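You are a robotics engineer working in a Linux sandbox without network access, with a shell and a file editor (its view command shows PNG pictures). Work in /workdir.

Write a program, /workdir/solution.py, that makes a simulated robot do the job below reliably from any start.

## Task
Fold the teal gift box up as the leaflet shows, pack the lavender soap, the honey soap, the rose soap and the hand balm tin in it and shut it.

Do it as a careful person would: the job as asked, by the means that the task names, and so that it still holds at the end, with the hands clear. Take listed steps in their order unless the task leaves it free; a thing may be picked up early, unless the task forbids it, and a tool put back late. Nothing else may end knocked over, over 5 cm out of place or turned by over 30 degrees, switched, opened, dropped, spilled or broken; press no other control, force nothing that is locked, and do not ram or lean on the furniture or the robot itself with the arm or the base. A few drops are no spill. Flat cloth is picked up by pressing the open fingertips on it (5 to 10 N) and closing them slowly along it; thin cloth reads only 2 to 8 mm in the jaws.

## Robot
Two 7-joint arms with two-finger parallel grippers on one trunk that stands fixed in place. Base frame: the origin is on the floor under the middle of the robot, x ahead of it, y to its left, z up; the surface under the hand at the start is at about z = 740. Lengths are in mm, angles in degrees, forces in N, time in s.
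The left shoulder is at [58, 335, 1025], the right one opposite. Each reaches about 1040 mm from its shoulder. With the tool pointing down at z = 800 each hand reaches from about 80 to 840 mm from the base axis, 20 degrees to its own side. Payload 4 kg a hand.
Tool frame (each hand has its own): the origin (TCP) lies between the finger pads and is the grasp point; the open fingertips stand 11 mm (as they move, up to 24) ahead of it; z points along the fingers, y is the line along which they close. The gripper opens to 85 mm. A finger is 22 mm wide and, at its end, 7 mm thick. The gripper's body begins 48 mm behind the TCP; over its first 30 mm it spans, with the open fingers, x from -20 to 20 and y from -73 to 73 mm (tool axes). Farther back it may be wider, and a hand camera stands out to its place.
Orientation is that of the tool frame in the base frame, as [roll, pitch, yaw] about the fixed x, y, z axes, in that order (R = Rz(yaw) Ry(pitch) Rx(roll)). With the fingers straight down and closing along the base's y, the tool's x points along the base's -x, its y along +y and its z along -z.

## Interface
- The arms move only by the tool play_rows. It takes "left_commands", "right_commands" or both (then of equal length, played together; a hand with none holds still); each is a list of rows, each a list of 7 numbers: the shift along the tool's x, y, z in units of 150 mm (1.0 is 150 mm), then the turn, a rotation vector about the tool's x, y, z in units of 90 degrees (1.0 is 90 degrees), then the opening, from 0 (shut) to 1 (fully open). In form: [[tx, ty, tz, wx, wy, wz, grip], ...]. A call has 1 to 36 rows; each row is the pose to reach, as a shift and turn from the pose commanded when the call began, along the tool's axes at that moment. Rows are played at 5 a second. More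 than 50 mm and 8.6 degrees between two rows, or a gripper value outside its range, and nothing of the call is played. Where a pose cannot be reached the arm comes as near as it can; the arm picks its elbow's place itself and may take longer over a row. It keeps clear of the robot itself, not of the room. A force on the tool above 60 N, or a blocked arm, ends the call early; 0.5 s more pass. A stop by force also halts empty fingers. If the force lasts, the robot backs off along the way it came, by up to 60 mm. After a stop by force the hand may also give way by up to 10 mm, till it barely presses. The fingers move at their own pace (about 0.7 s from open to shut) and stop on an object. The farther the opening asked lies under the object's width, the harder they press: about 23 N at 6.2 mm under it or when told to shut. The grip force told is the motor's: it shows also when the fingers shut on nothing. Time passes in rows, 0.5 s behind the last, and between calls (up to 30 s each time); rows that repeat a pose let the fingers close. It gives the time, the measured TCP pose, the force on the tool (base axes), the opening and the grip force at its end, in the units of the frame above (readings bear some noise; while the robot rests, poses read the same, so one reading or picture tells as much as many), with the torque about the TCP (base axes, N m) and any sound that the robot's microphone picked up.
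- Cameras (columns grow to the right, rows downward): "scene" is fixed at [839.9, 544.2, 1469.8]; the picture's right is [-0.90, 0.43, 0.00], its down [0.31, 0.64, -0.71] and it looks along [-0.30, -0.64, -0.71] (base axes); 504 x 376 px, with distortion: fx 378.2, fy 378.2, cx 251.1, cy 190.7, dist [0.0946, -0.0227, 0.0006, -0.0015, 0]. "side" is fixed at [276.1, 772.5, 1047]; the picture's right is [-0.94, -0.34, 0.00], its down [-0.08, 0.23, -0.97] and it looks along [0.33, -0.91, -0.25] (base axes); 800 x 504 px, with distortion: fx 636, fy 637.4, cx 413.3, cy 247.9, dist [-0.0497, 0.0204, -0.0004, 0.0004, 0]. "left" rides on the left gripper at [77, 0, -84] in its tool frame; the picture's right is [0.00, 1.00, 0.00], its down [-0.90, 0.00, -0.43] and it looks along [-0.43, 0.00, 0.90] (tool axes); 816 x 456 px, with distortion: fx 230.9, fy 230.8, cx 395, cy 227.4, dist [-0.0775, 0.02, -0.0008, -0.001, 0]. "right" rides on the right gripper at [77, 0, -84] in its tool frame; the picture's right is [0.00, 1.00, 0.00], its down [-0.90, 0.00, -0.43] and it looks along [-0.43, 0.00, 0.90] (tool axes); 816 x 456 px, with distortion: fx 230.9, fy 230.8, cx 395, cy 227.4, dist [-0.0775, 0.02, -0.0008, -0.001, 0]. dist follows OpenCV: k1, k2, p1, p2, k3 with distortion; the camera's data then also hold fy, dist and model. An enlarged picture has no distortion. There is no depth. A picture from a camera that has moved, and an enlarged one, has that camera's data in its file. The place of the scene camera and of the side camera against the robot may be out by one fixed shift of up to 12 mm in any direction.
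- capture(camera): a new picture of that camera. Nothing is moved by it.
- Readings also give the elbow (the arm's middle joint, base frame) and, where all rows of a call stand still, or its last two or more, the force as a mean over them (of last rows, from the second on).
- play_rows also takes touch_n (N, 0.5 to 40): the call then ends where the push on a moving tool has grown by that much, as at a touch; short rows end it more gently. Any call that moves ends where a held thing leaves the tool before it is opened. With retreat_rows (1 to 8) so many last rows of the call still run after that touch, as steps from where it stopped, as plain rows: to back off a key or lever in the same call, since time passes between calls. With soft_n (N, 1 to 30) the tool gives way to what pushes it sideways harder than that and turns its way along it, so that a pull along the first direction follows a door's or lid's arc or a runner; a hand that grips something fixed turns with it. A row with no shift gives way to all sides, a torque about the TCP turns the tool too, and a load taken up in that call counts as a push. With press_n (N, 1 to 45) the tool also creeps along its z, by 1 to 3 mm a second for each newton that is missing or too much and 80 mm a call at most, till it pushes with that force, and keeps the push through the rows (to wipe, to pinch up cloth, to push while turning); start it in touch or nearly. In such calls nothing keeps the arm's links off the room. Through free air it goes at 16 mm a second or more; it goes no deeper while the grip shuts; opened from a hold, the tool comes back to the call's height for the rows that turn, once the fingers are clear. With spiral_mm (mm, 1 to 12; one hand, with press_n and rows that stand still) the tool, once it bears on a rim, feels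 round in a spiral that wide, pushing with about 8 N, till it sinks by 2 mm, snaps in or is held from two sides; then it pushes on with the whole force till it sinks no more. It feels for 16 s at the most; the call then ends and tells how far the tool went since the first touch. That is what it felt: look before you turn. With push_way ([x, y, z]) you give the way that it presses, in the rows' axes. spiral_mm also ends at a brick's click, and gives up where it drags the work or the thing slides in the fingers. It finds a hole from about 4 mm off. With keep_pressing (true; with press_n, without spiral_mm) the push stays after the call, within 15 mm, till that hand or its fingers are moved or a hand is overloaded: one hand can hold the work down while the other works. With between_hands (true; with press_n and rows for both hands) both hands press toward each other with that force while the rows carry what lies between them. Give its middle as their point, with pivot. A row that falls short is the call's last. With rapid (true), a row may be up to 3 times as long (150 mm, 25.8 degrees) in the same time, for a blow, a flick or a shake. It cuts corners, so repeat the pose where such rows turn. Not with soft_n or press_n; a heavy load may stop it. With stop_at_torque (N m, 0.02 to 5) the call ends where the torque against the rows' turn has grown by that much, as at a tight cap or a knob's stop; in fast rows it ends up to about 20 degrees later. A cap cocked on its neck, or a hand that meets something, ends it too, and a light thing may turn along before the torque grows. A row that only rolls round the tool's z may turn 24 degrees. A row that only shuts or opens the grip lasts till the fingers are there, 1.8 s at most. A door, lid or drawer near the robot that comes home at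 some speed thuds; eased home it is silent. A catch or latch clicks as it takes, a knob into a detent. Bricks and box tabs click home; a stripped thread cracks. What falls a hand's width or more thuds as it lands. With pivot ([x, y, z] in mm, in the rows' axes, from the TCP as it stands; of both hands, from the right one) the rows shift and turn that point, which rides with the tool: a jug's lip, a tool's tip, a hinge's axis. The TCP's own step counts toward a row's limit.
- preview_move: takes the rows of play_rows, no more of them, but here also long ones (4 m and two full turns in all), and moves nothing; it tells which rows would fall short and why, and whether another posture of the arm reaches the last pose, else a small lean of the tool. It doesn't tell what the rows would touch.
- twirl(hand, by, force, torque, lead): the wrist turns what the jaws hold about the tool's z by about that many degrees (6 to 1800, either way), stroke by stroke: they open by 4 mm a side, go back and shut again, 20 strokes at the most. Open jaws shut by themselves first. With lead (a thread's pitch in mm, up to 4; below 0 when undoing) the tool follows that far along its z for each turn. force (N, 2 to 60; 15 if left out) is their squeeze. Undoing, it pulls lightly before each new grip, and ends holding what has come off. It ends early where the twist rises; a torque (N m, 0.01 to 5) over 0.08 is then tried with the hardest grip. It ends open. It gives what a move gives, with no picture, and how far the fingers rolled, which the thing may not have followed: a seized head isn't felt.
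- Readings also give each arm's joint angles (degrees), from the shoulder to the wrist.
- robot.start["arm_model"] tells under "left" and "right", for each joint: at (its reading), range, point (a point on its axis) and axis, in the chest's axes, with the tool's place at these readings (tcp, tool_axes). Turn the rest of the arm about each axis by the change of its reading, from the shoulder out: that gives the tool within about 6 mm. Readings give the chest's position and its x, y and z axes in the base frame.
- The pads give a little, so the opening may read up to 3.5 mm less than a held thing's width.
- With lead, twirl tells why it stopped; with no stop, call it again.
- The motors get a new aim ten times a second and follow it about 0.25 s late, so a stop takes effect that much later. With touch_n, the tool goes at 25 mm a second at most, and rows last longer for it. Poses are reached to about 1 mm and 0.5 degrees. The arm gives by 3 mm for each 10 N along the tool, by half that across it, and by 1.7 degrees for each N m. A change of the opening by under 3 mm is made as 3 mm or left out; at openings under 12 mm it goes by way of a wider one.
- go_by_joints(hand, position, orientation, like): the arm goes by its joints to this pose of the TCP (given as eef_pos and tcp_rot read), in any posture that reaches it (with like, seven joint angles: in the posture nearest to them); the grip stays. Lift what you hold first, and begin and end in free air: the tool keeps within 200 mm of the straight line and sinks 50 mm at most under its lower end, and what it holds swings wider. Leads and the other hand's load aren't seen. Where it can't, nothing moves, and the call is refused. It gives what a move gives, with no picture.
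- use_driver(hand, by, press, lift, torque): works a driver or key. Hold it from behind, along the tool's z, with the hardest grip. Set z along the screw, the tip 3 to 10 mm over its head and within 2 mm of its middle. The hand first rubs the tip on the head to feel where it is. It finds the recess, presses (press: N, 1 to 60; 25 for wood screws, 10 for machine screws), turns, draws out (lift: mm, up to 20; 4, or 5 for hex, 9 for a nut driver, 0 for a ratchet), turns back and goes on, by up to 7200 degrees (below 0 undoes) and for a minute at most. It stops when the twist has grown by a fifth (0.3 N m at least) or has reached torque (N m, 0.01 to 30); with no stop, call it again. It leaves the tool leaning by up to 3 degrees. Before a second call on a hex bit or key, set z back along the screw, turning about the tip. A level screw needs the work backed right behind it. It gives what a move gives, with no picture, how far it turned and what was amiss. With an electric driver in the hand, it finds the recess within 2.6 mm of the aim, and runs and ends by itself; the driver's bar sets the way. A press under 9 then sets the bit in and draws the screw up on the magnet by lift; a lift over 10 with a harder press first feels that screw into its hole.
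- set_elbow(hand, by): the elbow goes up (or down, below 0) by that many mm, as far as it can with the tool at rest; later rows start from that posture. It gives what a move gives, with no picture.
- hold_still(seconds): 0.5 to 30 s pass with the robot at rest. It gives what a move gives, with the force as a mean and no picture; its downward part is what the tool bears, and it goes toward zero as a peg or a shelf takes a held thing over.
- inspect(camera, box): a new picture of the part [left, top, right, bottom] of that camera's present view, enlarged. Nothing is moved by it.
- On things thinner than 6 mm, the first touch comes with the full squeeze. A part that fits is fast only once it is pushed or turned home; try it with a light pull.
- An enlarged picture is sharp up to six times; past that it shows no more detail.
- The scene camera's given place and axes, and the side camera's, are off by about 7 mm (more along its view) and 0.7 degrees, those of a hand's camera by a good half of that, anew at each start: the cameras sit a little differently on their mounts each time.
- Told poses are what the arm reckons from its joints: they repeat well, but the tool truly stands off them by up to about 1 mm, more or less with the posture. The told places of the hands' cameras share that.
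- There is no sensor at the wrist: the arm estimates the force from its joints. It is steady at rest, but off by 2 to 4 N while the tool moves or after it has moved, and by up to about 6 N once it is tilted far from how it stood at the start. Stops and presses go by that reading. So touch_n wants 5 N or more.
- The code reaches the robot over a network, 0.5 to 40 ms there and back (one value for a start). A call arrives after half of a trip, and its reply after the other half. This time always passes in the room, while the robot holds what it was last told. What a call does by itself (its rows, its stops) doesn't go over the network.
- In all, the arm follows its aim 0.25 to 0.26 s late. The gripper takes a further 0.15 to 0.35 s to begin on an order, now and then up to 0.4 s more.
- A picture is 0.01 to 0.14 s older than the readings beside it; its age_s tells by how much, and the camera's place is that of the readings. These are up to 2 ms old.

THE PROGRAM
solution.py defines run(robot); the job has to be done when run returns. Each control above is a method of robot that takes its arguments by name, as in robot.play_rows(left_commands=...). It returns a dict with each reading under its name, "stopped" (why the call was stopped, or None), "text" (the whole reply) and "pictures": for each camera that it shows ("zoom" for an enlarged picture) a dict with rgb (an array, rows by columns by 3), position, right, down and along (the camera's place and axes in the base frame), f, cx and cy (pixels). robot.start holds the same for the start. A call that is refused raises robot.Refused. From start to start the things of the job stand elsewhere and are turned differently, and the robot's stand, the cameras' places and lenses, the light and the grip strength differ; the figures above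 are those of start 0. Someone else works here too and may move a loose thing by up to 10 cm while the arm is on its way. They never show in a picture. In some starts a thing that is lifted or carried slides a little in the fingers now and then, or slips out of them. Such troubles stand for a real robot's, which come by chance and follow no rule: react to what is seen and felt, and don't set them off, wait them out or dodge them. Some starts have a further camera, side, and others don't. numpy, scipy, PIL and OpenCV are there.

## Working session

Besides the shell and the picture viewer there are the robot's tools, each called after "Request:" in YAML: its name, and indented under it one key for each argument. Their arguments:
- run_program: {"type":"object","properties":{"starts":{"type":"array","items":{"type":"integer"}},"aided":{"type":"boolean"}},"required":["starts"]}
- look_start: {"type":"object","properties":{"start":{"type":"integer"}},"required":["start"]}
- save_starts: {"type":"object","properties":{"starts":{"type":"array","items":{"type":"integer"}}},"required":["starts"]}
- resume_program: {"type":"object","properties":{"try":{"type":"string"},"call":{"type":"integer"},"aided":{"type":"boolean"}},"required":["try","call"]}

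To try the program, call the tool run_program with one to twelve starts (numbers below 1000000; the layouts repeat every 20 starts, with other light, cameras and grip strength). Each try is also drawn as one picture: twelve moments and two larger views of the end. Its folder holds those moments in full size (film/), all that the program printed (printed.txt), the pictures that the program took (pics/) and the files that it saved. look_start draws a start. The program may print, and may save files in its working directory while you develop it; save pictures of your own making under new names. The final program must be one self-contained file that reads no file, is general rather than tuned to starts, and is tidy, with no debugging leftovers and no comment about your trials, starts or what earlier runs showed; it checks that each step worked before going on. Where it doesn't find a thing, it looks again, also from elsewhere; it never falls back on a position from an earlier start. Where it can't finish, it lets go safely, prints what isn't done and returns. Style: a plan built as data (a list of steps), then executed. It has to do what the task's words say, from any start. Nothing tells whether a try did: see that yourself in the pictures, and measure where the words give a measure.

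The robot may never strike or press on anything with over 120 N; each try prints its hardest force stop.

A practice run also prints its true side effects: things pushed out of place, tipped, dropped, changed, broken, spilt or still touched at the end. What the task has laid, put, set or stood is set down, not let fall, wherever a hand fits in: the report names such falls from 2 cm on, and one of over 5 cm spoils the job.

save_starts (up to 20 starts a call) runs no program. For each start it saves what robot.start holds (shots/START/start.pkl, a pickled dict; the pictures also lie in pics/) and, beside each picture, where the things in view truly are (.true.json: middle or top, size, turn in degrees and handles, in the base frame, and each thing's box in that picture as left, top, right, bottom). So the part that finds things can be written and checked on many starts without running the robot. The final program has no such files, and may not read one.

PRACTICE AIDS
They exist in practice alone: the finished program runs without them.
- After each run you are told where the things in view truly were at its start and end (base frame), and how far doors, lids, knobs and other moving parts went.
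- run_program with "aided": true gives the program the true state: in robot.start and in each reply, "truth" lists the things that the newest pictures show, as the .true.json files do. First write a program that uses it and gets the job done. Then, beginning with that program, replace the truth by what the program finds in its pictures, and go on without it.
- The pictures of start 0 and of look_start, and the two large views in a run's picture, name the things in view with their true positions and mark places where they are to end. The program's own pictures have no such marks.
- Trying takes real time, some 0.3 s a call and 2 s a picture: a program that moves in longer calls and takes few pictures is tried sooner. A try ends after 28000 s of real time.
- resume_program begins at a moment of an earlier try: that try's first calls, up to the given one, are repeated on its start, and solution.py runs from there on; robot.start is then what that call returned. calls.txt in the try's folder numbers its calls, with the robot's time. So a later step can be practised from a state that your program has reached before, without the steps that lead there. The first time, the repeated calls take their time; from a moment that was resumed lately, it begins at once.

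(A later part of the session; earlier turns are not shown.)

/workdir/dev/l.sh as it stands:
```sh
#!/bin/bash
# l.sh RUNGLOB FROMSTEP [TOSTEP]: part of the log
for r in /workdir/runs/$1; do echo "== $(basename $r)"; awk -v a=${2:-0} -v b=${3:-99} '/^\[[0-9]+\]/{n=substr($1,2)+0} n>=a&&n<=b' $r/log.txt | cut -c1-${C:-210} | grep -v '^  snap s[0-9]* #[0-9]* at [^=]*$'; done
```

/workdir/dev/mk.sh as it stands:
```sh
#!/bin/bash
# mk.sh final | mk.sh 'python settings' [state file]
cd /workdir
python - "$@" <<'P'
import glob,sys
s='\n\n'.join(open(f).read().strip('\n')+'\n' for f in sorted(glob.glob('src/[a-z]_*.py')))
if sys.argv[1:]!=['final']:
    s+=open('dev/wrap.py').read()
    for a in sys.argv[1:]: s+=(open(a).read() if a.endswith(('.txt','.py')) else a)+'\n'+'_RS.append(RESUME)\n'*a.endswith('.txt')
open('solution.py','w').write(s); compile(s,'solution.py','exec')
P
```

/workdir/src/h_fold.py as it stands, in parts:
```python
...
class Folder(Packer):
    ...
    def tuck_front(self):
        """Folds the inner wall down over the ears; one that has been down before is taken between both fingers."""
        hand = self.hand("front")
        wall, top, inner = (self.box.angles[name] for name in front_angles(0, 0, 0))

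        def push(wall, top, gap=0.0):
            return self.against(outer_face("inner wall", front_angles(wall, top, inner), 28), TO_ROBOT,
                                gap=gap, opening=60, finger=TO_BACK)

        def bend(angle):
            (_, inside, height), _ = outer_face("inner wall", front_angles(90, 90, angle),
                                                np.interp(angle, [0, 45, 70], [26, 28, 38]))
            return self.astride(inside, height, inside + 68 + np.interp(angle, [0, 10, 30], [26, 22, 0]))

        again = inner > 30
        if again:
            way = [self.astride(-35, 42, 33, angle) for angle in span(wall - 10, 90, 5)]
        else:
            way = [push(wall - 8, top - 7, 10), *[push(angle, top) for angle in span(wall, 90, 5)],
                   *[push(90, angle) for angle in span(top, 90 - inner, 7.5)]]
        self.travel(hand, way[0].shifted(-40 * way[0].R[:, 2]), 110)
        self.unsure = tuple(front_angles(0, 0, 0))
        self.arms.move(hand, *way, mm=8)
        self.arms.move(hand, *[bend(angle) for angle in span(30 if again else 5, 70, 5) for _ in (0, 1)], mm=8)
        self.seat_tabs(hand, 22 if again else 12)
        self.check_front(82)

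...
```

Request:
resume_program:
  try: "068_start459"
  call: 269
  aided: true

```text
start 459: the program ran to its end; ended at 586 s after 65 calls; force stops 0; side effects: gift box front is still touched; gift box roll is still touched; picture: runs/073_start459/film.png
truly, at the start (base frame, mm): teal gift box middle [503.0, 41.0, 741.0], turned -100.0 degrees; lavender soap middle [729.0, 345.0, 750.0], turned -58.0 degrees; teal gift box inside top [504.0, 40.0, 743.0], turned -100.0 degrees; honey soap middle [641.0, 313.0, 750.0], turned 173.0 degrees; rose soap middle [557.0, -161.0, 750.0], turned -67.0 degrees; hand balm tin middle [607.0, -329.0, 749.0], turned -123.0 degrees; teal gift box left front ear middle [434.0, 180.0, 741.0], turned to -0.0 degrees (shut 90.0, open 0.0); teal gift box left side middle [525.0, 164.0, 741.0], turned to 0.0 degrees (shut 90.0, open 0.0); teal gift box left back ear middle [614.0, 148.0, 741.0], turned to 0.0 degrees (shut 90.0, open 0.0); teal gift box right side middle [481.0, -83.0, 741.0], turned to 0.0 degrees (shut 90.0, open 0.0); teal gift box right front ear middle [390.0, -67.0, 741.0], turned to -0.0 degrees (shut 90.0, open 0.0); teal gift box front wall middle [413.0, 57.0, 741.0], turned to -0.0 degrees (shut 90.0, open 0.0); teal gift box wall top middle [386.0, 61.0, 741.0], turned to -0.0 degrees (shut 90.0, open 0.0); teal gift box inner wall middle [360.0, 66.0, 741.0], turned to -0.0 degrees (shut 90.0, open 0.0); teal gift box right back ear middle [569.0, -99.0, 741.0], turned to 0.0 degrees (shut 90.0, open 0.0); teal gift box left lid wing middle [699.0, 122.0, 741.0], turned to 0.0 degrees (shut 90.0, open 0.0)
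truly, at the end (base frame, mm): teal gift box middle [526.0, 31.0, 742.0], turned -179.0 degrees; lavender soap middle [729.0, 345.0, 750.0], turned -58.0 degrees; teal gift box inside top [526.0, 29.0, 743.0], turned -179.0 degrees; honey soap middle [641.0, 313.0, 750.0], turned 173.0 degrees; rose soap middle [539.0, -409.0, 750.0], turned 1.0 degrees; hand balm tin middle [650.0, -409.0, 749.0], turned -123.0 degrees; teal gift box wall top middle [524.0, 94.0, 789.0], turned to 92.4 degrees (shut 90.0, open 0.0); teal gift box front wall middle [524.0, 97.0, 766.0], turned to 89.4 degrees (shut 90.0, open 0.0); teal gift box inner wall middle [525.0, 90.0, 766.0], turned to 86.8 degrees (shut 90.0, open 0.0); teal gift box right back ear middle [453.0, -38.0, 765.0], turned to 83.3 degrees (shut 90.0, open 0.0); teal gift box left side middle [627.0, 33.0, 766.0], turned to 91.6 degrees (shut 90.0, open 0.0); teal gift box right side middle [425.0, 28.0, 766.0], turned to 90.6 degrees (shut 90.0, open 0.0); teal gift box back wall middle [528.0, -60.0, 742.0], turned to -0.0 degrees (shut 90.0, open 0.0); teal gift box right lid wing middle [416.0, -151.0, 742.0], turned to 0.0 degrees (shut 90.0, open 0.0); teal gift box lid middle [531.0, -146.0, 742.0], turned to 0.0 degrees (shut 90.0, open 0.0); teal gift box left back ear middle [602.0, -34.0, 765.0], turned to 83.3 degrees (shut 90.0, open 0.0)
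truly, parts that move: teal gift box left front ear turns from 90 (shut) to 0 (open) degrees: -0 at the start, -0 to 89.8 on the way, 89.6 at the end; teal gift box left side turns from 90 (shut) to 0 (open) degrees: 0 at the start, 0 to 91.6 on the way, 91.6 at the end; teal gift box left back ear turns from 90 (shut) to 0 (open) degrees: 0 at the start, -10.6 to 146.6 on the way, 83.3 at the end; teal gift box right side turns from 90 (shut) to 0 (open) degrees: 0 at the start, 0 to 90.6 on the way, 90.6 at the end; teal gift box right front ear turns from 90 (shut) to 0 (open) degrees: -0 at the start, -0 to 91.7 on the way, 89.6 at the end; teal gift box front wall turns from 90 (shut) to 0 (open) degrees: -0 at the start, -0 to 90.6 on the way, 89.4 at the end; teal gift box wall top turns from 90 (shut) to 0 (open) degrees: -0 at the start, -0 to 92.4 on the way, 92.4 at the end; teal gift box inner wall turns from 90 (shut) to 0 (open) degrees: -0 at the start, -0 to 109.5 on the way, 86.8 at the end
Done: the box is folded, packed and shut.
```

```bash
cd /workdir && C=200 dev/l.sh '073*' 0 15
```

```text
== 073_start459
[13] press its tabs home #177 t=474 wall=212
   #178 t=476 L[-0.3 -180.0 129.7] F[2 -2 -2] w0 
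   #179 t=478 R[-0.2 34.5 100.9] F[1 0 1] w50 
   #180 t=479 R[-0.1 34.7 100.2] F[0 0 1] w50 
  look(222/224) #182 at [525.0 29.0] 181.1 err [0.5 -0.1] 0.1 fw=84/51 wt=90/50 iw=90/64 ns=85/84 fs=84/84 nfe=89/83 ffe=90/83 nbe=-11/-14 fbe=-12/-10
   #183 t=480 R[0.0 34.6 18.5] F[-1 2 4] w50 
   #184 t=483 R[0.3 34.7 8.7] F[1 -2 2] w50 
   #185 t=486 R[1.4 34.7 8.1] F[-4 -8 34] w52 
  look(184/189) #187 at [525.0 30.0] 181.1 err [-0.0 1.2] 0.1 nbe=-15/-14
   #188 t=488 L[-1.6 -60.3 67.1] F[0 -2 -1] w0 
   #189 t=489 L[0.3 -61.9 66.0] F[-1 -3 -3] w0 
   #190 t=491 L[0.3 -61.5 57.1] F[0 -1 -1] w0 
   #191 t=494 L[0.1 -58.2 50.1] F[-5 -2 25] w0 
   #192 t=495 L[-0.0 -61.8 65.1] F[1 0 -1] w0 
   #193 t=497 L[0.1 -148.5 109.1] F[1 -1 -2] w0 
   #194 t=498 L[0.3 -150.9 110.8] F[0 -1 -1] w0 
  look(274/298) #196 at [524.0 36.0] 181.4 err [-0.7 6.2] 0.4 fw=57/51 wt=82/54 ns=88/86 fs=85/86 nbe=-12/-14 fbe=-9/-10
   #197 t=501 L[0.1 -110.8 70.8] F[-2 0 2] w33 
   #198 t=504 L[0.3 -52.6 44.3] F[-2 0 0] w33 
   #199 t=509 L[-0.2 -57.3 14.8] F[1 -4 -1] w22 
   #200 t=510 L[0.2 -57.1 12.1] F[1 -4 0] w22 
   #201 t=514 L[-0.7 -61.0 13.8] F[3 -12 -11] w9 
   #202 t=514 L[-0.7 -61.1 14.0] F[3 -11 -11] w9 
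   #203 t=517 L[-0.4 -61.0 12.4] F[-7 -3 29] w9 
   #204 t=519 L[-0.3 -61.0 13.5] F[-1 -1 0] w30 
   #205 t=520 L[-0.5 -65.1 71.0] F[0 -1 0] w30 
   #206 t=521 L[-0.2 -151.0 111.2] F[0 -2 1] w0 
   #207 t=522 L[-0.2 -149.9 109.8] F[0 -1 -1] w0 
  look(312/319) #209 at [525.0 34.0] 181.9 err [-1.2 -0.4] -0.1 fw=89/90 wt=90/75 iw=90/104 ns=90/89 fs=87/88 nfe=85/90 ffe=90/90 nbe=-14/-14 fbe=-12/-10
   #210 t=524 L[0.2 -60.7 65.4] F[0 -1 -1] w0 
   #211 t=527 L[-0.3 -60.7 51.8] F[-1 -1 -1] w0 heard: click, click
   #212 t=529 L[0.0 -59.4 49.8] F[-10 4 34] w0 
   #213 t=530 L[-0.2 -61.4 59.2] F[-2 -1 -2] w0 
  snap s13 #215 at [525.0 34.0] 181.9 err [-1.2 -0.4] -0.1 wt=90/92 iw=90/87 fs=90/90 nfe=90/90
[14] turn the far back ear in #215 t=530 wall=302
  look(466/471) #223 at [525.0 31.0] 181.5 err [-0.5 0.5] -0.5
  look(410/415) #228 at [526.0 31.0] 181.4 err [-0.4 0.0] -0.6
  look(298/316) #235 at [525.0 31.0] 181.6 err [-0.6 0.0] 0.6 fs=90/92 fbe=81/83
[15] turn the near back ear in #235 t=569 wall=364
  look(328/331) #242 at [526.0 31.0] 181.4 err [0.4 0.2] 0.4 nbe=80/83
Done: the box is folded, packed and shut.
```

```bash
cd /workdir && sed -i 's/self.seat_tabs(hand, 22 if again else 12)/self.seat_tabs(hand, 22 if again else 10)/' src/h_fold.py && dev/mk.sh final && awk 'length>120{print FILENAME": "FNR": "length}' solution.py; grep -cE 'truth|pickle|debug|RESUME' solution.py; diff dev/solution_068.py solution.py | grep -c '^[<>]'; md5sum solution.py; rm -rf src_074; cp -r src src_074; cp solution.py dev/solution_074.py
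```

```text
0
49
e23d1879c8892537236d8453290eef0e  solution.py
```

Request:
run_program:
  starts: [519,540,563,585,606,627,648,669,690,712,734,759]

```text
start 519: the program ran to its end; ended at 780 s after 415 calls; force stops 0; side effects: none; picture: runs/074_start519/film.png
truly, at the start (base frame, mm): teal gift box middle [503.0, 41.0, 741.0], turned -100.0 degrees; lavender soap middle [729.0, 345.0, 750.0], turned -58.0 degrees; teal gift box inside top [504.0, 40.0, 743.0], turned -100.0 degrees; honey soap middle [641.0, 313.0, 750.0], turned 173.0 degrees; rose soap middle [557.0, -161.0, 750.0], turned -67.0 degrees; hand balm tin middle [607.0, -329.0, 749.0], turned -123.0 degrees; teal gift box left front ear middle [434.0, 180.0, 741.0], turned to -0.0 degrees (shut 90.0, open 0.0); teal gift box left side middle [525.0, 164.0, 741.0], turned to 0.0 degrees (shut 90.0, open 0.0); teal gift box right side middle [481.0, -83.0, 741.0], turned to 0.0 degrees (shut 90.0, open 0.0); teal gift box right back ear middle [569.0, -99.0, 741.0], turned to 0.0 degrees (shut 90.0, open 0.0); teal gift box left back ear middle [614.0, 148.0, 741.0], turned to 0.0 degrees (shut 90.0, open 0.0); teal gift box right front ear middle [390.0, -67.0, 741.0], turned to -0.0 degrees (shut 90.0, open 0.0); teal gift box right lid wing middle [659.0, -104.0, 741.0], turned to 0.0 degrees (shut 90.0, open 0.0); teal gift box front wall middle [413.0, 57.0, 741.0], turned to -0.0 degrees (shut 90.0, open 0.0); teal gift box wall top middle [386.0, 61.0, 741.0], turned to -0.0 degrees (shut 90.0, open 0.0); teal gift box inner wall middle [360.0, 66.0, 741.0], turned to -0.0 degrees (shut 90.0, open 0.0)
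truly, at the end (base frame, mm): teal gift box middle [518.0, 34.0, 741.0], turned -179.0 degrees; lavender soap middle [474.0, 57.0, 753.0], turned -179.0 degrees; teal gift box inside top [519.0, 32.0, 743.0], turned -179.0 degrees; honey soap middle [562.0, 59.0, 753.0], turned -180.0 degrees; rose soap middle [475.0, 3.0, 753.0], turned 2.0 degrees; hand balm tin middle [563.0, 7.0, 752.0], turned -119.0 degrees; teal gift box lid middle [519.0, 27.0, 790.0], turned to 91.8 degrees (shut 90.0, open 0.0); teal gift box back wall middle [520.0, -34.0, 766.0], turned to 87.3 degrees (shut 90.0, open 0.0); teal gift box wall top middle [517.0, 97.0, 790.0], turned to 89.6 degrees (shut 90.0, open 0.0); teal gift box right back ear middle [445.0, -31.0, 766.0], turned to 89.4 degrees (shut 90.0, open 0.0); teal gift box left back ear middle [595.0, -28.0, 766.0], turned to 89.4 degrees (shut 90.0, open 0.0); teal gift box front wall middle [517.0, 101.0, 766.0], turned to 89.4 degrees (shut 90.0, open 0.0); teal gift box lid flap middle [517.0, 89.0, 772.0], turned to 87.6 degrees (shut 90.0, open 0.0); teal gift box inner wall middle [517.0, 93.0, 766.0], turned to 89.5 degrees (shut 90.0, open 0.0); teal gift box right lid wing middle [421.0, 28.0, 773.0], turned to 88.5 degrees (shut 90.0, open 0.0); teal gift box left lid wing middle [616.0, 32.0, 773.0], turned to 88.7 degrees (shut 90.0, open 0.0)
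truly, parts that move: teal gift box left front ear turns from 90 (shut) to 0 (open) degrees: -0 at the start, -20.8 to 138.2 on the way, 89.6 at the end; teal gift box left side turns from 90 (shut) to 0 (open) degrees: 0 at the start, 0 to 143.7 on the way, 89.2 at the end; teal gift box right side turns from 90 (shut) to 0 (open) degrees: 0 at the start, 0 to 147.5 on the way, 89.2 at the end; teal gift box right back ear turns from 90 (shut) to 0 (open) degrees: 0 at the start, -33.7 to 146.2 on the way, 89.4 at the end; teal gift box left back ear turns from 90 (shut) to 0 (open) degrees: 0 at the start, -20.8 to 143.8 on the way, 89.4 at the end; teal gift box right front ear turns from 90 (shut) to 0 (open) degrees: -0 at the start, -33.8 to 138.3 on the way, 89.6 at the end; teal gift box right lid wing turns from 90 (shut) to 0 (open) degrees: 0 at the start, -0.2 to 152.8 on the way, 88.5 at the end; teal gift box front wall turns from 90 (shut) to 0 (open) degrees: -0 at the start, -0 to 92.9 on the way, 89.4 at the end
Done: the box is folded, packed and shut.

start 540: the program ran to its end; ended at 747 s after 402 calls; force stops 0; side effects: none; picture: runs/074_start540/film.png
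truly, at the start (base frame, mm): teal gift box middle [562.0, -71.0, 741.0], turned 8.0 degrees; lavender soap middle [534.0, 323.0, 750.0], turned 78.0 degrees; teal gift box inside top [561.0, -69.0, 743.0], turned 8.0 degrees; honey soap middle [711.0, 193.0, 750.0], turned 38.0 degrees; rose soap middle [530.0, -406.0, 750.0], turned -140.0 degrees; hand balm tin middle [633.0, -309.0, 749.0], turned 16.0 degrees; teal gift box left front ear middle [450.0, -180.0, 741.0], turned to -0.0 degrees (shut 90.0, open 0.0); teal gift box inner wall middle [582.0, -214.0, 741.0], turned to -0.0 degrees (shut 90.0, open 0.0); teal gift box wall top middle [578.0, -188.0, 741.0], turned to -0.0 degrees (shut 90.0, open 0.0); teal gift box front wall middle [574.0, -161.0, 741.0], turned to -0.0 degrees (shut 90.0, open 0.0); teal gift box left side middle [437.0, -88.0, 741.0], turned to 0.0 degrees (shut 90.0, open 0.0); teal gift box left lid wing middle [423.0, 90.0, 741.0], turned to 0.0 degrees (shut 90.0, open 0.0); teal gift box right front ear middle [699.0, -145.0, 741.0], turned to -0.0 degrees (shut 90.0, open 0.0); teal gift box lid flap middle [525.0, 184.0, 741.0], turned to 0.0 degrees (shut 90.0, open 0.0); teal gift box lid middle [537.0, 104.0, 741.0], turned to -0.0 degrees (shut 90.0, open 0.0); teal gift box left back ear middle [425.0, 1.0, 741.0], turned to 0.0 degrees (shut 90.0, open 0.0)
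truly, at the end (base frame, mm): teal gift box middle [521.0, -38.0, 741.0], turned 2.0 degrees; lavender soap middle [477.0, -9.0, 753.0], turned 1.0 degrees; teal gift box inside top [521.0, -36.0, 743.0], turned 2.0 degrees; honey soap middle [564.0, -7.0, 753.0], turned 2.0 degrees; rose soap middle [478.0, -62.0, 753.0], turned -179.0 degrees; hand balm tin middle [566.0, -60.0, 752.0], turned 18.0 degrees; teal gift box lid middle [521.0, -31.0, 788.0], turned to 94.0 degrees (shut 90.0, open 0.0); teal gift box back wall middle [519.0, 30.0, 766.0], turned to 87.4 degrees (shut 90.0, open 0.0); teal gift box wall top middle [524.0, -101.0, 790.0], turned to 89.1 degrees (shut 90.0, open 0.0); teal gift box right back ear middle [594.0, 28.0, 765.0], turned to 89.4 degrees (shut 90.0, open 0.0); teal gift box left back ear middle [444.0, 23.0, 766.0], turned to 89.4 degrees (shut 90.0, open 0.0); teal gift box front wall middle [524.0, -104.0, 766.0], turned to 89.4 degrees (shut 90.0, open 0.0); teal gift box inner wall middle [523.0, -97.0, 766.0], turned to 90.0 degrees (shut 90.0, open 0.0); teal gift box right lid wing middle [618.0, -30.0, 770.0], turned to 89.2 degrees (shut 90.0, open 0.0); teal gift box left lid wing middle [424.0, -36.0, 770.0], turned to 89.4 degrees (shut 90.0, open 0.0); teal gift box lid flap middle [523.0, -93.0, 767.0], turned to 85.7 degrees (shut 90.0, open 0.0)
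truly, parts that move: teal gift box left front ear turns from 90 (shut) to 0 (open) degrees: -0 at the start, -43.4 to 138.2 on the way, 89.6 at the end; teal gift box inner wall turns from 90 (shut) to 0 (open) degrees: -0 at the start, -0 to 109.9 on the way, 90 at the end; teal gift box wall top turns from 90 (shut) to 0 (open) degrees: -0 at the start, -0.1 to 97.5 on the way, 89.1 at the end; teal gift box front wall turns from 90 (shut) to 0 (open) degrees: -0 at the start, -0 to 92.6 on the way, 89.4 at the end; teal gift box left side turns from 90 (shut) to 0 (open) degrees: 0 at the start, 0 to 149.8 on the way, 89.2 at the end; teal gift box left lid wing turns from 90 (shut) to 0 (open) degrees: 0 at the start, 0 to 154.3 on the way, 89.4 at the end; teal gift box right front ear turns from 90 (shut) to 0 (open) degrees: -0 at the start, -24.8 to 138.7 on the way, 89.6 at the end; teal gift box lid flap turns from 90 (shut) to 0 (open) degrees: 0 at the start, 0 to 102.1 on the way, 85.7 at the end
Done: the box is folded, packed and shut.

start 563: the program ran to its end; ended at 833 s after 447 calls; force stops 0; side effects: none; picture: runs/074_start563/film.png
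truly, at the start (base frame, mm): teal gift box middle [383.0, 221.0, 741.0], turned -158.0 degrees; lavender soap middle [601.0, 455.0, 750.0], turned 30.0 degrees; teal gift box inside top [383.0, 219.0, 743.0], turned -158.0 degrees; honey soap middle [317.0, 418.0, 750.0], turned 149.0 degrees; rose soap middle [695.0, -134.0, 750.0], turned 6.0 degrees; hand balm tin middle [486.0, -169.0, 749.0], turned 22.0 degrees; teal gift box right lid wing middle [344.0, 12.0, 741.0], turned to 0.0 degrees (shut 90.0, open 0.0); teal gift box lid flap middle [480.0, -17.0, 741.0], turned to 0.0 degrees (shut 90.0, open 0.0); teal gift box lid middle [449.0, 58.0, 741.0], turned to 0.0 degrees (shut 90.0, open 0.0); teal gift box left front ear middle [464.0, 354.0, 741.0], turned to -0.0 degrees (shut 90.0, open 0.0); teal gift box right back ear middle [301.0, 90.0, 741.0], turned to 0.0 degrees (shut 90.0, open 0.0); teal gift box back wall middle [417.0, 137.0, 741.0], turned to -0.0 degrees (shut 90.0, open 0.0); teal gift box left lid wing middle [557.0, 99.0, 741.0], turned to 0.0 degrees (shut 90.0, open 0.0); teal gift box left side middle [499.0, 269.0, 741.0], turned to 0.0 degrees (shut 90.0, open 0.0); teal gift box right side middle [266.0, 174.0, 741.0], turned to 0.0 degrees (shut 90.0, open 0.0); teal gift box inner wall middle [328.0, 355.0, 741.0], turned to 0.0 degrees (shut 90.0, open 0.0)
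truly, at the end (base frame, mm): teal gift box middle [446.0, 45.0, 741.0], turned 178.0 degrees; lavender soap middle [403.0, 70.0, 753.0], turned -2.0 degrees; teal gift box inside top [446.0, 43.0, 743.0], turned 178.0 degrees; honey soap middle [491.0, 66.0, 753.0], turned 179.0 degrees; rose soap middle [402.0, 16.0, 753.0], turned 179.0 degrees; hand balm tin middle [491.0, 23.0, 764.0], turned 2.0 degrees; teal gift box lid middle [446.0, 38.0, 790.0], turned to 92.4 degrees (shut 90.0, open 0.0); teal gift box back wall middle [444.0, -23.0, 766.0], turned to 87.3 degrees (shut 90.0, open 0.0); teal gift box wall top middle [448.0, 108.0, 790.0], turned to 89.8 degrees (shut 90.0, open 0.0); teal gift box left back ear middle [519.0, -21.0, 766.0], turned to 89.4 degrees (shut 90.0, open 0.0); teal gift box right back ear middle [369.0, -16.0, 766.0], turned to 89.4 degrees (shut 90.0, open 0.0); teal gift box front wall middle [448.0, 112.0, 766.0], turned to 89.4 degrees (shut 90.0, open 0.0); teal gift box lid flap middle [448.0, 100.0, 770.0], turned to 87.1 degrees (shut 90.0, open 0.0); teal gift box inner wall middle [448.0, 104.0, 766.0], turned to 89.4 degrees (shut 90.0, open 0.0); teal gift box left lid wing middle [543.0, 38.0, 772.0], turned to 89.3 degrees (shut 90.0, open 0.0); teal gift box right lid wing middle [349.0, 43.0, 772.0], turned to 88.9 degrees (shut 90.0, open 0.0)
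truly, parts that move: teal gift box right lid wing turns from 90 (shut) to 0 (open) degrees: 0 at the start, 0 to 153.2 on the way, 88.9 at the end; teal gift box lid flap turns from 90 (shut) to 0 (open) degrees: 0 at the start, 0 to 106.2 on the way, 87.1 at the end; teal gift box lid turns from 90 (shut) to 0 (open) degrees: 0 at the start, -0.5 to 92.4 on the way, 92.4 at the end; teal gift box left front ear turns from 90 (shut) to 0 (open) degrees: -0 at the start, -26.1 to 139.8 on the way, 89.6 at the end; teal gift box right back ear turns from 90 (shut) to 0 (open) degrees: 0 at the start, -40 to 145.1 on the way, 89.4 at the end; teal gift box back wall turns from 90 (shut) to 0 (open) degrees: -0 at the start, -0.1 to 90.5 on the way, 87.3 at the end; teal gift box left lid wing turns from 90 (shut) to 0 (open) degrees: 0 at the start, 0 to 154.3 on the way, 89.3 at the end; teal gift box left side turns from 90 (shut) to 0 (open) degrees: 0 at the start, 0 to 145.6 on the way, 89.2 at the end
Could not pack the hand balm tin: a move was cut short: stopped in row 6 (right hand): the held thing left the tool; the commanded pose is now the measured one.
Could not pack the hand balm tin: the hand balm tin is not to be found.
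Done: the box is folded, packed and shut.

start 585: the program ran to its end; ended at 762 s after 401 calls; force stops 0; side effects: none; picture: runs/074_start585/film.png
truly, at the start (base frame, mm): teal gift box middle [537.0, 22.0, 741.0], turned 28.0 degrees; lavender soap middle [437.0, 441.0, 750.0], turned 144.0 degrees; teal gift box inside top [536.0, 23.0, 743.0], turned 28.0 degrees; honey soap middle [665.0, 243.0, 750.0], turned -100.0 degrees; rose soap middle [428.0, -259.0, 750.0], turned 57.0 degrees; hand balm tin middle [596.0, -339.0, 749.0], turned -122.0 degrees; teal gift box right lid wing middle [554.0, 234.0, 741.0], turned to 0.0 degrees (shut 90.0, open 0.0); teal gift box lid middle [454.0, 177.0, 741.0], turned to -0.0 degrees (shut 90.0, open 0.0); teal gift box lid flap middle [416.0, 249.0, 741.0], turned to 0.0 degrees (shut 90.0, open 0.0); teal gift box back wall middle [494.0, 102.0, 741.0], turned to -0.0 degrees (shut 90.0, open 0.0); teal gift box right back ear middle [605.0, 161.0, 741.0], turned to 0.0 degrees (shut 90.0, open 0.0); teal gift box left front ear middle [470.0, -119.0, 741.0], turned to -0.0 degrees (shut 90.0, open 0.0); teal gift box inner wall middle [606.0, -106.0, 741.0], turned to -0.0 degrees (shut 90.0, open 0.0); teal gift box wall top middle [593.0, -82.0, 741.0], turned to -0.0 degrees (shut 90.0, open 0.0); teal gift box front wall middle [580.0, -58.0, 741.0], turned to -0.0 degrees (shut 90.0, open 0.0); teal gift box left lid wing middle [351.0, 126.0, 741.0], turned to 0.0 degrees (shut 90.0, open 0.0)
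truly, at the end (base frame, mm): teal gift box middle [510.0, -33.0, 741.0], turned 2.0 degrees; lavender soap middle [466.0, -6.0, 753.0], turned -178.0 degrees; teal gift box inside top [510.0, -31.0, 743.0], turned 2.0 degrees; honey soap middle [553.0, -4.0, 753.0], turned -178.0 degrees; rose soap middle [467.0, -59.0, 753.0], turned -178.0 degrees; hand balm tin middle [555.0, -56.0, 752.0], turned -120.0 degrees; teal gift box lid middle [510.0, -26.0, 789.0], turned to 93.0 degrees (shut 90.0, open 0.0); teal gift box back wall middle [507.0, 35.0, 766.0], turned to 87.4 degrees (shut 90.0, open 0.0); teal gift box wall top middle [512.0, -97.0, 790.0], turned to 89.2 degrees (shut 90.0, open 0.0); teal gift box right back ear middle [582.0, 33.0, 766.0], turned to 89.4 degrees (shut 90.0, open 0.0); teal gift box left back ear middle [433.0, 27.0, 766.0], turned to 89.4 degrees (shut 90.0, open 0.0); teal gift box front wall middle [512.0, -100.0, 766.0], turned to 89.4 degrees (shut 90.0, open 0.0); teal gift box lid flap middle [512.0, -88.0, 769.0], turned to 86.6 degrees (shut 90.0, open 0.0); teal gift box inner wall middle [512.0, -93.0, 766.0], turned to 89.9 degrees (shut 90.0, open 0.0); teal gift box right lid wing middle [607.0, -25.0, 771.0], turned to 89.5 degrees (shut 90.0, open 0.0); teal gift box left lid wing middle [412.0, -32.0, 771.0], turned to 88.6 degrees (shut 90.0, open 0.0)
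truly, parts that move: teal gift box right lid wing turns from 90 (shut) to 0 (open) degrees: 0 at the start, 0 to 154.2 on the way, 89.5 at the end; teal gift box lid turns from 90 (shut) to 0 (open) degrees: -0 at the start, -0.5 to 93 on the way, 93 at the end; teal gift box lid flap turns from 90 (shut) to 0 (open) degrees: 0 at the start, 0 to 106.5 on the way, 86.6 at the end; teal gift box back wall turns from 90 (shut) to 0 (open) degrees: -0 at the start, -0.1 to 90.5 on the way, 87.4 at the end; teal gift box right back ear turns from 90 (shut) to 0 (open) degrees: 0 at the start, -23 to 147.4 on the way, 89.4 at the end; teal gift box left front ear turns from 90 (shut) to 0 (open) degrees: -0 at the start, -35.8 to 139 on the way, 89.6 at the end; teal gift box inner wall turns from 90 (shut) to 0 (open) degrees: -0 at the start, -0.3 to 109.9 on the way, 89.9 at the end; teal gift box wall top turns from 90 (shut) to 0 (open) degrees: -0 at the start, -0 to 98.2 on the way, 89.2 at the end
Done: the box is folded, packed and shut.

start 606: the program ran to its end; ended at 220 s after 129 calls; force stops 0; side effects: none; picture: runs/074_start606/film.png
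truly, at the start (base frame, mm): teal gift box middle [429.0, -28.0, 741.0], turned -11.0 degrees; lavender soap middle [302.0, 227.0, 750.0], turned -72.0 degrees; teal gift box inside top [429.0, -26.0, 743.0], turned -11.0 degrees; honey soap middle [543.0, 274.0, 750.0], turned 23.0 degrees; rose soap middle [351.0, -457.0, 750.0], turned -2.0 degrees; hand balm tin middle [280.0, -267.0, 749.0], turned 70.0 degrees; teal gift box right front ear middle [535.0, -142.0, 741.0], turned to -0.0 degrees (shut 90.0, open 0.0); teal gift box inner wall middle [402.0, -170.0, 741.0], turned to -0.0 degrees (shut 90.0, open 0.0); teal gift box wall top middle [407.0, -144.0, 741.0], turned to -0.0 degrees (shut 90.0, open 0.0); teal gift box front wall middle [412.0, -117.0, 741.0], turned to -0.0 degrees (shut 90.0, open 0.0); teal gift box lid middle [462.0, 146.0, 741.0], turned to -0.0 degrees (shut 90.0, open 0.0); teal gift box right side middle [553.0, -51.0, 741.0], turned to 0.0 degrees (shut 90.0, open 0.0); teal gift box lid flap middle [477.0, 225.0, 741.0], turned to 0.0 degrees (shut 90.0, open 0.0); teal gift box left lid wing middle [349.0, 170.0, 741.0], turned to 0.0 degrees (shut 90.0, open 0.0); teal gift box back wall middle [446.0, 62.0, 741.0], turned to -0.0 degrees (shut 90.0, open 0.0); teal gift box left back ear middle [322.0, 84.0, 741.0], turned to 0.0 degrees (shut 90.0, open 0.0)
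truly, at the end (base frame, mm): teal gift box middle [435.0, -21.0, 742.0], turned -1.0 degrees; lavender soap middle [399.0, 411.0, 750.0], turned -179.0 degrees; teal gift box inside top [435.0, -19.0, 743.0], turned -1.0 degrees; honey soap middle [539.0, 410.0, 750.0], turned 0.0 degrees; rose soap middle [351.0, -457.0, 750.0], turned -2.0 degrees; hand balm tin middle [401.0, -289.0, 749.0], turned 69.0 degrees; teal gift box left front ear middle [308.0, -111.0, 742.0], turned to 0.0 degrees (shut 90.0, open 0.0); teal gift box back wall middle [436.0, 70.0, 742.0], turned to -0.0 degrees (shut 90.0, open 0.0); teal gift box left side middle [309.0, -19.0, 742.0], turned to 0.0 degrees (shut 90.0, open 0.0); teal gift box front wall middle [433.0, -111.0, 742.0], turned to 0.0 degrees (shut 90.0, open 0.0); teal gift box left back ear middle [311.0, 71.0, 742.0], turned to 0.0 degrees (shut 90.0, open 0.0); teal gift box wall top middle [433.0, -139.0, 742.0], turned to -0.0 degrees (shut 90.0, open 0.0); teal gift box lid middle [437.0, 156.0, 741.0], turned to 0.0 degrees (shut 90.0, open 0.0); teal gift box right back ear middle [561.0, 68.0, 742.0], turned to 0.0 degrees (shut 90.0, open 0.0); teal gift box right side middle [560.0, -23.0, 742.0], turned to 0.0 degrees (shut 90.0, open 0.0); teal gift box inner wall middle [432.0, -166.0, 742.0], turned to 0.0 degrees (shut 90.0, open 0.0)
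truly, parts that move: teal gift box right front ear turns from 90 (shut) to 0 (open) degrees: -0 at the start, -0 to -0 on the way, 0 at the end; teal gift box inner wall turns from 90 (shut) to 0 (open) degrees: -0 at the start, -0 to -0 on the way, 0 at the end; teal gift box wall top turns from 90 (shut) to 0 (open) degrees: -0 at the start, -0 to -0 on the way, -0 at the end; teal gift box front wall turns from 90 (shut) to 0 (open) degrees: -0 at the start, -0 to -0 on the way, 0 at the end; teal gift box lid turns from 90 (shut) to 0 (open) degrees: -0 at the start, -0 to -0 on the way, 0 at the end; teal gift box right side turns from 90 (shut) to 0 (open) degrees: 0 at the start, 0 to 0 on the way, 0 at the end; teal gift box lid flap turns from 90 (shut) to 0 (open) degrees: 0 at the start, 0 to 0 on the way, 0 at the end; teal gift box left lid wing turns from 90 (shut) to 0 (open) degrees: 0 at the start, 0 to 0 on the way, 0 at the end
Could not lift the near side: a move was cut short: out of reach.
Could not lift the near side: a move was cut short: out of reach.
Could not lift the near side: a move was cut short: out of reach.
Could not lift the near side: a move was cut short: out of reach.
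Not done: lift the near side; lift the far side; fold the far side up; fold the near side up; turn the near front ear in; turn the far front ear in; lift the inner wall; fold the front wall up; fold the inner wall down; press its tabs home; turn the far back ear in; turn the near back ear in; lift the near wing; lift the far wing; fold the far wing up; fold the near wing up; lift the flap; fold the flap up; fold the back wall up; pack the lavender soap; pack the honey soap; pack the rose soap; pack the hand balm tin; shut the lid.

start 627: the program ran to its end; ended at 751 s after 390 calls; force stops 0; side effects: none; picture: runs/074_start627/film.png
truly, at the start (base frame, mm): teal gift box middle [512.0, 55.0, 741.0], turned -15.0 degrees; lavender soap middle [395.0, 343.0, 750.0], turned 36.0 degrees; teal gift box inside top [512.0, 57.0, 743.0], turned -15.0 degrees; honey soap middle [514.0, 407.0, 750.0], turned -170.0 degrees; rose soap middle [529.0, -238.0, 750.0], turned -13.0 degrees; hand balm tin middle [614.0, -308.0, 749.0], turned -78.0 degrees; teal gift box lid flap middle [580.0, 303.0, 741.0], turned to 0.0 degrees (shut 90.0, open 0.0); teal gift box left lid wing middle [449.0, 258.0, 741.0], turned to 0.0 degrees (shut 90.0, open 0.0); teal gift box lid middle [559.0, 225.0, 741.0], turned to -0.0 degrees (shut 90.0, open 0.0); teal gift box inner wall middle [473.0, -85.0, 741.0], turned to -0.0 degrees (shut 90.0, open 0.0); teal gift box wall top middle [480.0, -59.0, 741.0], turned to -0.0 degrees (shut 90.0, open 0.0); teal gift box back wall middle [536.0, 143.0, 741.0], turned to -0.0 degrees (shut 90.0, open 0.0); teal gift box front wall middle [488.0, -32.0, 741.0], turned to -0.0 degrees (shut 90.0, open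 0.0); teal gift box left back ear middle [415.0, 176.0, 741.0], turned to 0.0 degrees (shut 90.0, open 0.0); teal gift box right lid wing middle [670.0, 197.0, 741.0], turned to 0.0 degrees (shut 90.0, open 0.0); teal gift box left front ear middle [366.0, 0.0, 741.0], turned to -0.0 degrees (shut 90.0, open 0.0)
truly, at the end (base frame, mm): teal gift box middle [463.0, -23.0, 741.0], turned 0.0 degrees; lavender soap middle [419.0, 7.0, 753.0], turned -1.0 degrees; teal gift box inside top [463.0, -21.0, 743.0], turned 0.0 degrees; honey soap middle [508.0, 7.0, 753.0], turned 180.0 degrees; rose soap middle [418.0, -46.0, 753.0], turned 0.0 degrees; hand balm tin middle [505.0, -45.0, 752.0], turned -78.0 degrees; teal gift box lid middle [463.0, -15.0, 788.0], turned to 94.0 degrees (shut 90.0, open 0.0); teal gift box back wall middle [463.0, 45.0, 766.0], turned to 87.5 degrees (shut 90.0, open 0.0); teal gift box right back ear middle [538.0, 41.0, 766.0], turned to 89.4 degrees (shut 90.0, open 0.0); teal gift box left back ear middle [388.0, 41.0, 766.0], turned to 89.4 degrees (shut 90.0, open 0.0); teal gift box wall top middle [463.0, -86.0, 790.0], turned to 87.2 degrees (shut 90.0, open 0.0); teal gift box front wall middle [463.0, -89.0, 766.0], turned to 89.4 degrees (shut 90.0, open 0.0); teal gift box right lid wing middle [560.0, -18.0, 770.0], turned to 89.8 degrees (shut 90.0, open 0.0); teal gift box inner wall middle [463.0, -82.0, 766.0], turned to 91.9 degrees (shut 90.0, open 0.0); teal gift box left lid wing middle [366.0, -18.0, 770.0], turned to 89.7 degrees (shut 90.0, open 0.0); teal gift box lid flap middle [463.0, -78.0, 767.0], turned to 85.6 degrees (shut 90.0, open 0.0)
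truly, parts that move: teal gift box lid flap turns from 90 (shut) to 0 (open) degrees: 0 at the start, 0 to 102 on the way, 85.6 at the end; teal gift box left lid wing turns from 90 (shut) to 0 (open) degrees: 0 at the start, 0 to 155.4 on the way, 89.7 at the end; teal gift box lid turns from 90 (shut) to 0 (open) degrees: -0 at the start, -0.4 to 94 on the way, 94 at the end; teal gift box inner wall turns from 90 (shut) to 0 (open) degrees: -0 at the start, -0 to 109 on the way, 91.9 at the end; teal gift box wall top turns from 90 (shut) to 0 (open) degrees: -0 at the start, -0 to 98.3 on the way, 87.2 at the end; teal gift box back wall turns from 90 (shut) to 0 (open) degrees: -0 at the start, -0.1 to 90.5 on the way, 87.5 at the end; teal gift box front wall turns from 90 (shut) to 0 (open) degrees: -0 at the start, -0 to 93.2 on the way, 89.4 at the end; teal gift box left back ear turns from 90 (shut) to 0 (open) degrees: 0 at the start, -38.3 to 146.2 on the way, 89.4 at the end
Done: the box is folded, packed and shut.

start 648: the program ran to its end; ended at 744 s after 383 calls; force stops 0; side effects: none; picture: runs/074_start648/film.png
truly, at the start (base frame, mm): teal gift box middle [567.0, -88.0, 741.0], turned 4.0 degrees; lavender soap middle [494.0, 234.0, 750.0], turned 130.0 degrees; teal gift box inside top [567.0, -87.0, 743.0], turned 4.0 degrees; honey soap middle [584.0, 230.0, 750.0], turned -128.0 degrees; rose soap middle [629.0, -374.0, 750.0], turned -26.0 degrees; hand balm tin middle [519.0, -356.0, 749.0], turned -15.0 degrees; teal gift box lid middle [556.0, 88.0, 741.0], turned to -0.0 degrees (shut 90.0, open 0.0); teal gift box lid flap middle [551.0, 169.0, 741.0], turned to -0.0 degrees (shut 90.0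, open 0.0); teal gift box left lid wing middle [441.0, 83.0, 741.0], turned to 0.0 degrees (shut 90.0, open 0.0); teal gift box back wall middle [561.0, 2.0, 741.0], turned to -0.0 degrees (shut 90.0, open 0.0); teal gift box right lid wing middle [670.0, 98.0, 741.0], turned to 0.0 degrees (shut 90.0, open 0.0); teal gift box left back ear middle [436.0, -6.0, 741.0], turned to 0.0 degrees (shut 90.0, open 0.0); teal gift box inner wall middle [576.0, -233.0, 741.0], turned to -0.0 degrees (shut 90.0, open 0.0); teal gift box right back ear middle [687.0, 10.0, 741.0], turned to 0.0 degrees (shut 90.0, open 0.0); teal gift box wall top middle [574.0, -206.0, 741.0], turned to -0.0 degrees (shut 90.0, open 0.0); teal gift box front wall middle [573.0, -179.0, 741.0], turned to -0.0 degrees (shut 90.0, open 0.0)
truly, at the end (base frame, mm): teal gift box middle [526.0, -41.0, 741.0], turned 1.0 degrees; lavender soap middle [482.0, -11.0, 753.0], turned -179.0 degrees; teal gift box inside top [526.0, -39.0, 743.0], turned 1.0 degrees; honey soap middle [571.0, -12.0, 753.0], turned -179.0 degrees; rose soap middle [481.0, -66.0, 753.0], turned 1.0 degrees; hand balm tin middle [572.0, -65.0, 752.0], turned -13.0 degrees; teal gift box lid middle [525.0, -34.0, 789.0], turned to 93.0 degrees (shut 90.0, open 0.0); teal gift box back wall middle [524.0, 27.0, 766.0], turned to 87.4 degrees (shut 90.0, open 0.0); teal gift box wall top middle [527.0, -105.0, 790.0], turned to 88.8 degrees (shut 90.0, open 0.0); teal gift box right back ear middle [599.0, 24.0, 766.0], turned to 89.4 degrees (shut 90.0, open 0.0); teal gift box left back ear middle [450.0, 21.0, 766.0], turned to 89.4 degrees (shut 90.0, open 0.0); teal gift box front wall middle [527.0, -108.0, 766.0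], turned to 89.4 degrees (shut 90.0, open 0.0); teal gift box lid flap middle [527.0, -96.0, 769.0], turned to 86.6 degrees (shut 90.0, open 0.0); teal gift box inner wall middle [527.0, -101.0, 766.0], turned to 90.4 degrees (shut 90.0, open 0.0); teal gift box right lid wing middle [623.0, -35.0, 771.0], turned to 90.1 degrees (shut 90.0, open 0.0); teal gift box left lid wing middle [428.0, -38.0, 771.0], turned to 89.5 degrees (shut 90.0, open 0.0)
truly, parts that move: teal gift box lid turns from 90 (shut) to 0 (open) degrees: -0 at the start, -0.4 to 93 on the way, 93 at the end; teal gift box lid flap turns from 90 (shut) to 0 (open) degrees: -0 at the start, -0 to 106.8 on the way, 86.6 at the end; teal gift box left lid wing turns from 90 (shut) to 0 (open) degrees: 0 at the start, 0 to 154.3 on the way, 89.5 at the end; teal gift box back wall turns from 90 (shut) to 0 (open) degrees: -0 at the start, -0.1 to 90.5 on the way, 87.4 at the end; teal gift box right lid wing turns from 90 (shut) to 0 (open) degrees: 0 at the start, 0 to 156.3 on the way, 90.1 at the end; teal gift box left back ear turns from 90 (shut) to 0 (open) degrees: 0 at the start, -37.8 to 145.2 on the way, 89.4 at the end; teal gift box inner wall turns from 90 (shut) to 0 (open) degrees: -0 at the start, -0 to 109.3 on the way, 90.4 at the end; teal gift box right back ear turns from 90 (shut) to 0 (open) degrees: 0 at the start, -29 to 146.3 on the way, 89.4 at the end
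Done: the box is folded, packed and shut.

start 669: the program ran to its end; ended at 738 s after 379 calls; force stops 0; side effects: none; picture: runs/074_start669/film.png
truly, at the start (base frame, mm): teal gift box middle [527.0, -136.0, 741.0], turned -3.0 degrees; lavender soap middle [489.0, 262.0, 750.0], turned 142.0 degrees; teal gift box inside top [527.0, -134.0, 743.0], turned -3.0 degrees; honey soap middle [648.0, 228.0, 750.0], turned 114.0 degrees; rose soap middle [442.0, -360.0, 750.0], turned -58.0 degrees; hand balm tin middle [780.0, -364.0, 749.0], turned 29.0 degrees; teal gift box inner wall middle [520.0, -281.0, 741.0], turned to -0.0 degrees (shut 90.0, open 0.0); teal gift box wall top middle [522.0, -254.0, 741.0], turned to -0.0 degrees (shut 90.0, open 0.0); teal gift box front wall middle [523.0, -227.0, 741.0], turned to -0.0 degrees (shut 90.0, open 0.0); teal gift box left lid wing middle [421.0, 48.0, 741.0], turned to 0.0 degrees (shut 90.0, open 0.0); teal gift box right front ear middle [648.0, -235.0, 741.0], turned to -0.0 degrees (shut 90.0, open 0.0); teal gift box lid middle [536.0, 40.0, 741.0], turned to -0.0 degrees (shut 90.0, open 0.0); teal gift box left front ear middle [397.0, -222.0, 741.0], turned to -0.0 degrees (shut 90.0, open 0.0); teal gift box lid flap middle [540.0, 121.0, 741.0], turned to 0.0 degrees (shut 90.0, open 0.0); teal gift box left back ear middle [406.0, -40.0, 741.0], turned to 0.0 degrees (shut 90.0, open 0.0); teal gift box back wall middle [532.0, -45.0, 741.0], turned to -0.0 degrees (shut 90.0, open 0.0)
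truly, at the end (base frame, mm): teal gift box middle [522.0, -53.0, 741.0], turned 0.0 degrees; lavender soap middle [479.0, -23.0, 753.0], turned 179.0 degrees; teal gift box inside top [522.0, -51.0, 743.0], turned 0.0 degrees; honey soap middle [566.0, -24.0, 753.0], turned 0.0 degrees; rose soap middle [477.0, -76.0, 753.0], turned 0.0 degrees; hand balm tin middle [566.0, -77.0, 752.0], turned 13.0 degrees; teal gift box lid middle [522.0, -46.0, 788.0], turned to 94.0 degrees (shut 90.0, open 0.0); teal gift box back wall middle [522.0, 15.0, 766.0], turned to 87.5 degrees (shut 90.0, open 0.0); teal gift box wall top middle [521.0, -116.0, 790.0], turned to 89.8 degrees (shut 90.0, open 0.0); teal gift box right back ear middle [597.0, 10.0, 766.0], turned to 89.4 degrees (shut 90.0, open 0.0); teal gift box left back ear middle [447.0, 11.0, 766.0], turned to 89.4 degrees (shut 90.0, open 0.0); teal gift box front wall middle [521.0, -119.0, 766.0], turned to 89.4 degrees (shut 90.0, open 0.0); teal gift box inner wall middle [521.0, -112.0, 766.0], turned to 89.3 degrees (shut 90.0, open 0.0); teal gift box lid flap middle [521.0, -108.0, 767.0], turned to 85.7 degrees (shut 90.0, open 0.0); teal gift box right lid wing middle [619.0, -48.0, 770.0], turned to 89.7 degrees (shut 90.0, open 0.0); teal gift box left lid wing middle [425.0, -47.0, 770.0], turned to 89.6 degrees (shut 90.0, open 0.0)
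truly, parts that move: teal gift box inner wall turns from 90 (shut) to 0 (open) degrees: -0 at the start, -0 to 109.4 on the way, 89.3 at the end; teal gift box wall top turns from 90 (shut) to 0 (open) degrees: -0 at the start, -0 to 97.6 on the way, 89.8 at the end; teal gift box front wall turns from 90 (shut) to 0 (open) degrees: -0 at the start, -0 to 92.3 on the way, 89.4 at the end; teal gift box left lid wing turns from 90 (shut) to 0 (open) degrees: 0 at the start, 0 to 155.1 on the way, 89.6 at the end; teal gift box right front ear turns from 90 (shut) to 0 (open) degrees: -0 at the start, -26 to 138.5 on the way, 89.6 at the end; teal gift box lid turns from 90 (shut) to 0 (open) degrees: -0 at the start, -0.5 to 94 on the way, 94 at the end; teal gift box left front ear turns from 90 (shut) to 0 (open) degrees: -0 at the start, -38.1 to 140.2 on the way, 89.6 at the end; teal gift box lid flap turns from 90 (shut) to 0 (open) degrees: 0 at the start, 0 to 104.9 on the way, 85.7 at the end
Done: the box is folded, packed and shut.

start 690: the program ran to its end; ended at 775 s after 414 calls; force stops 0; side effects: none; picture: runs/074_start690/film.png
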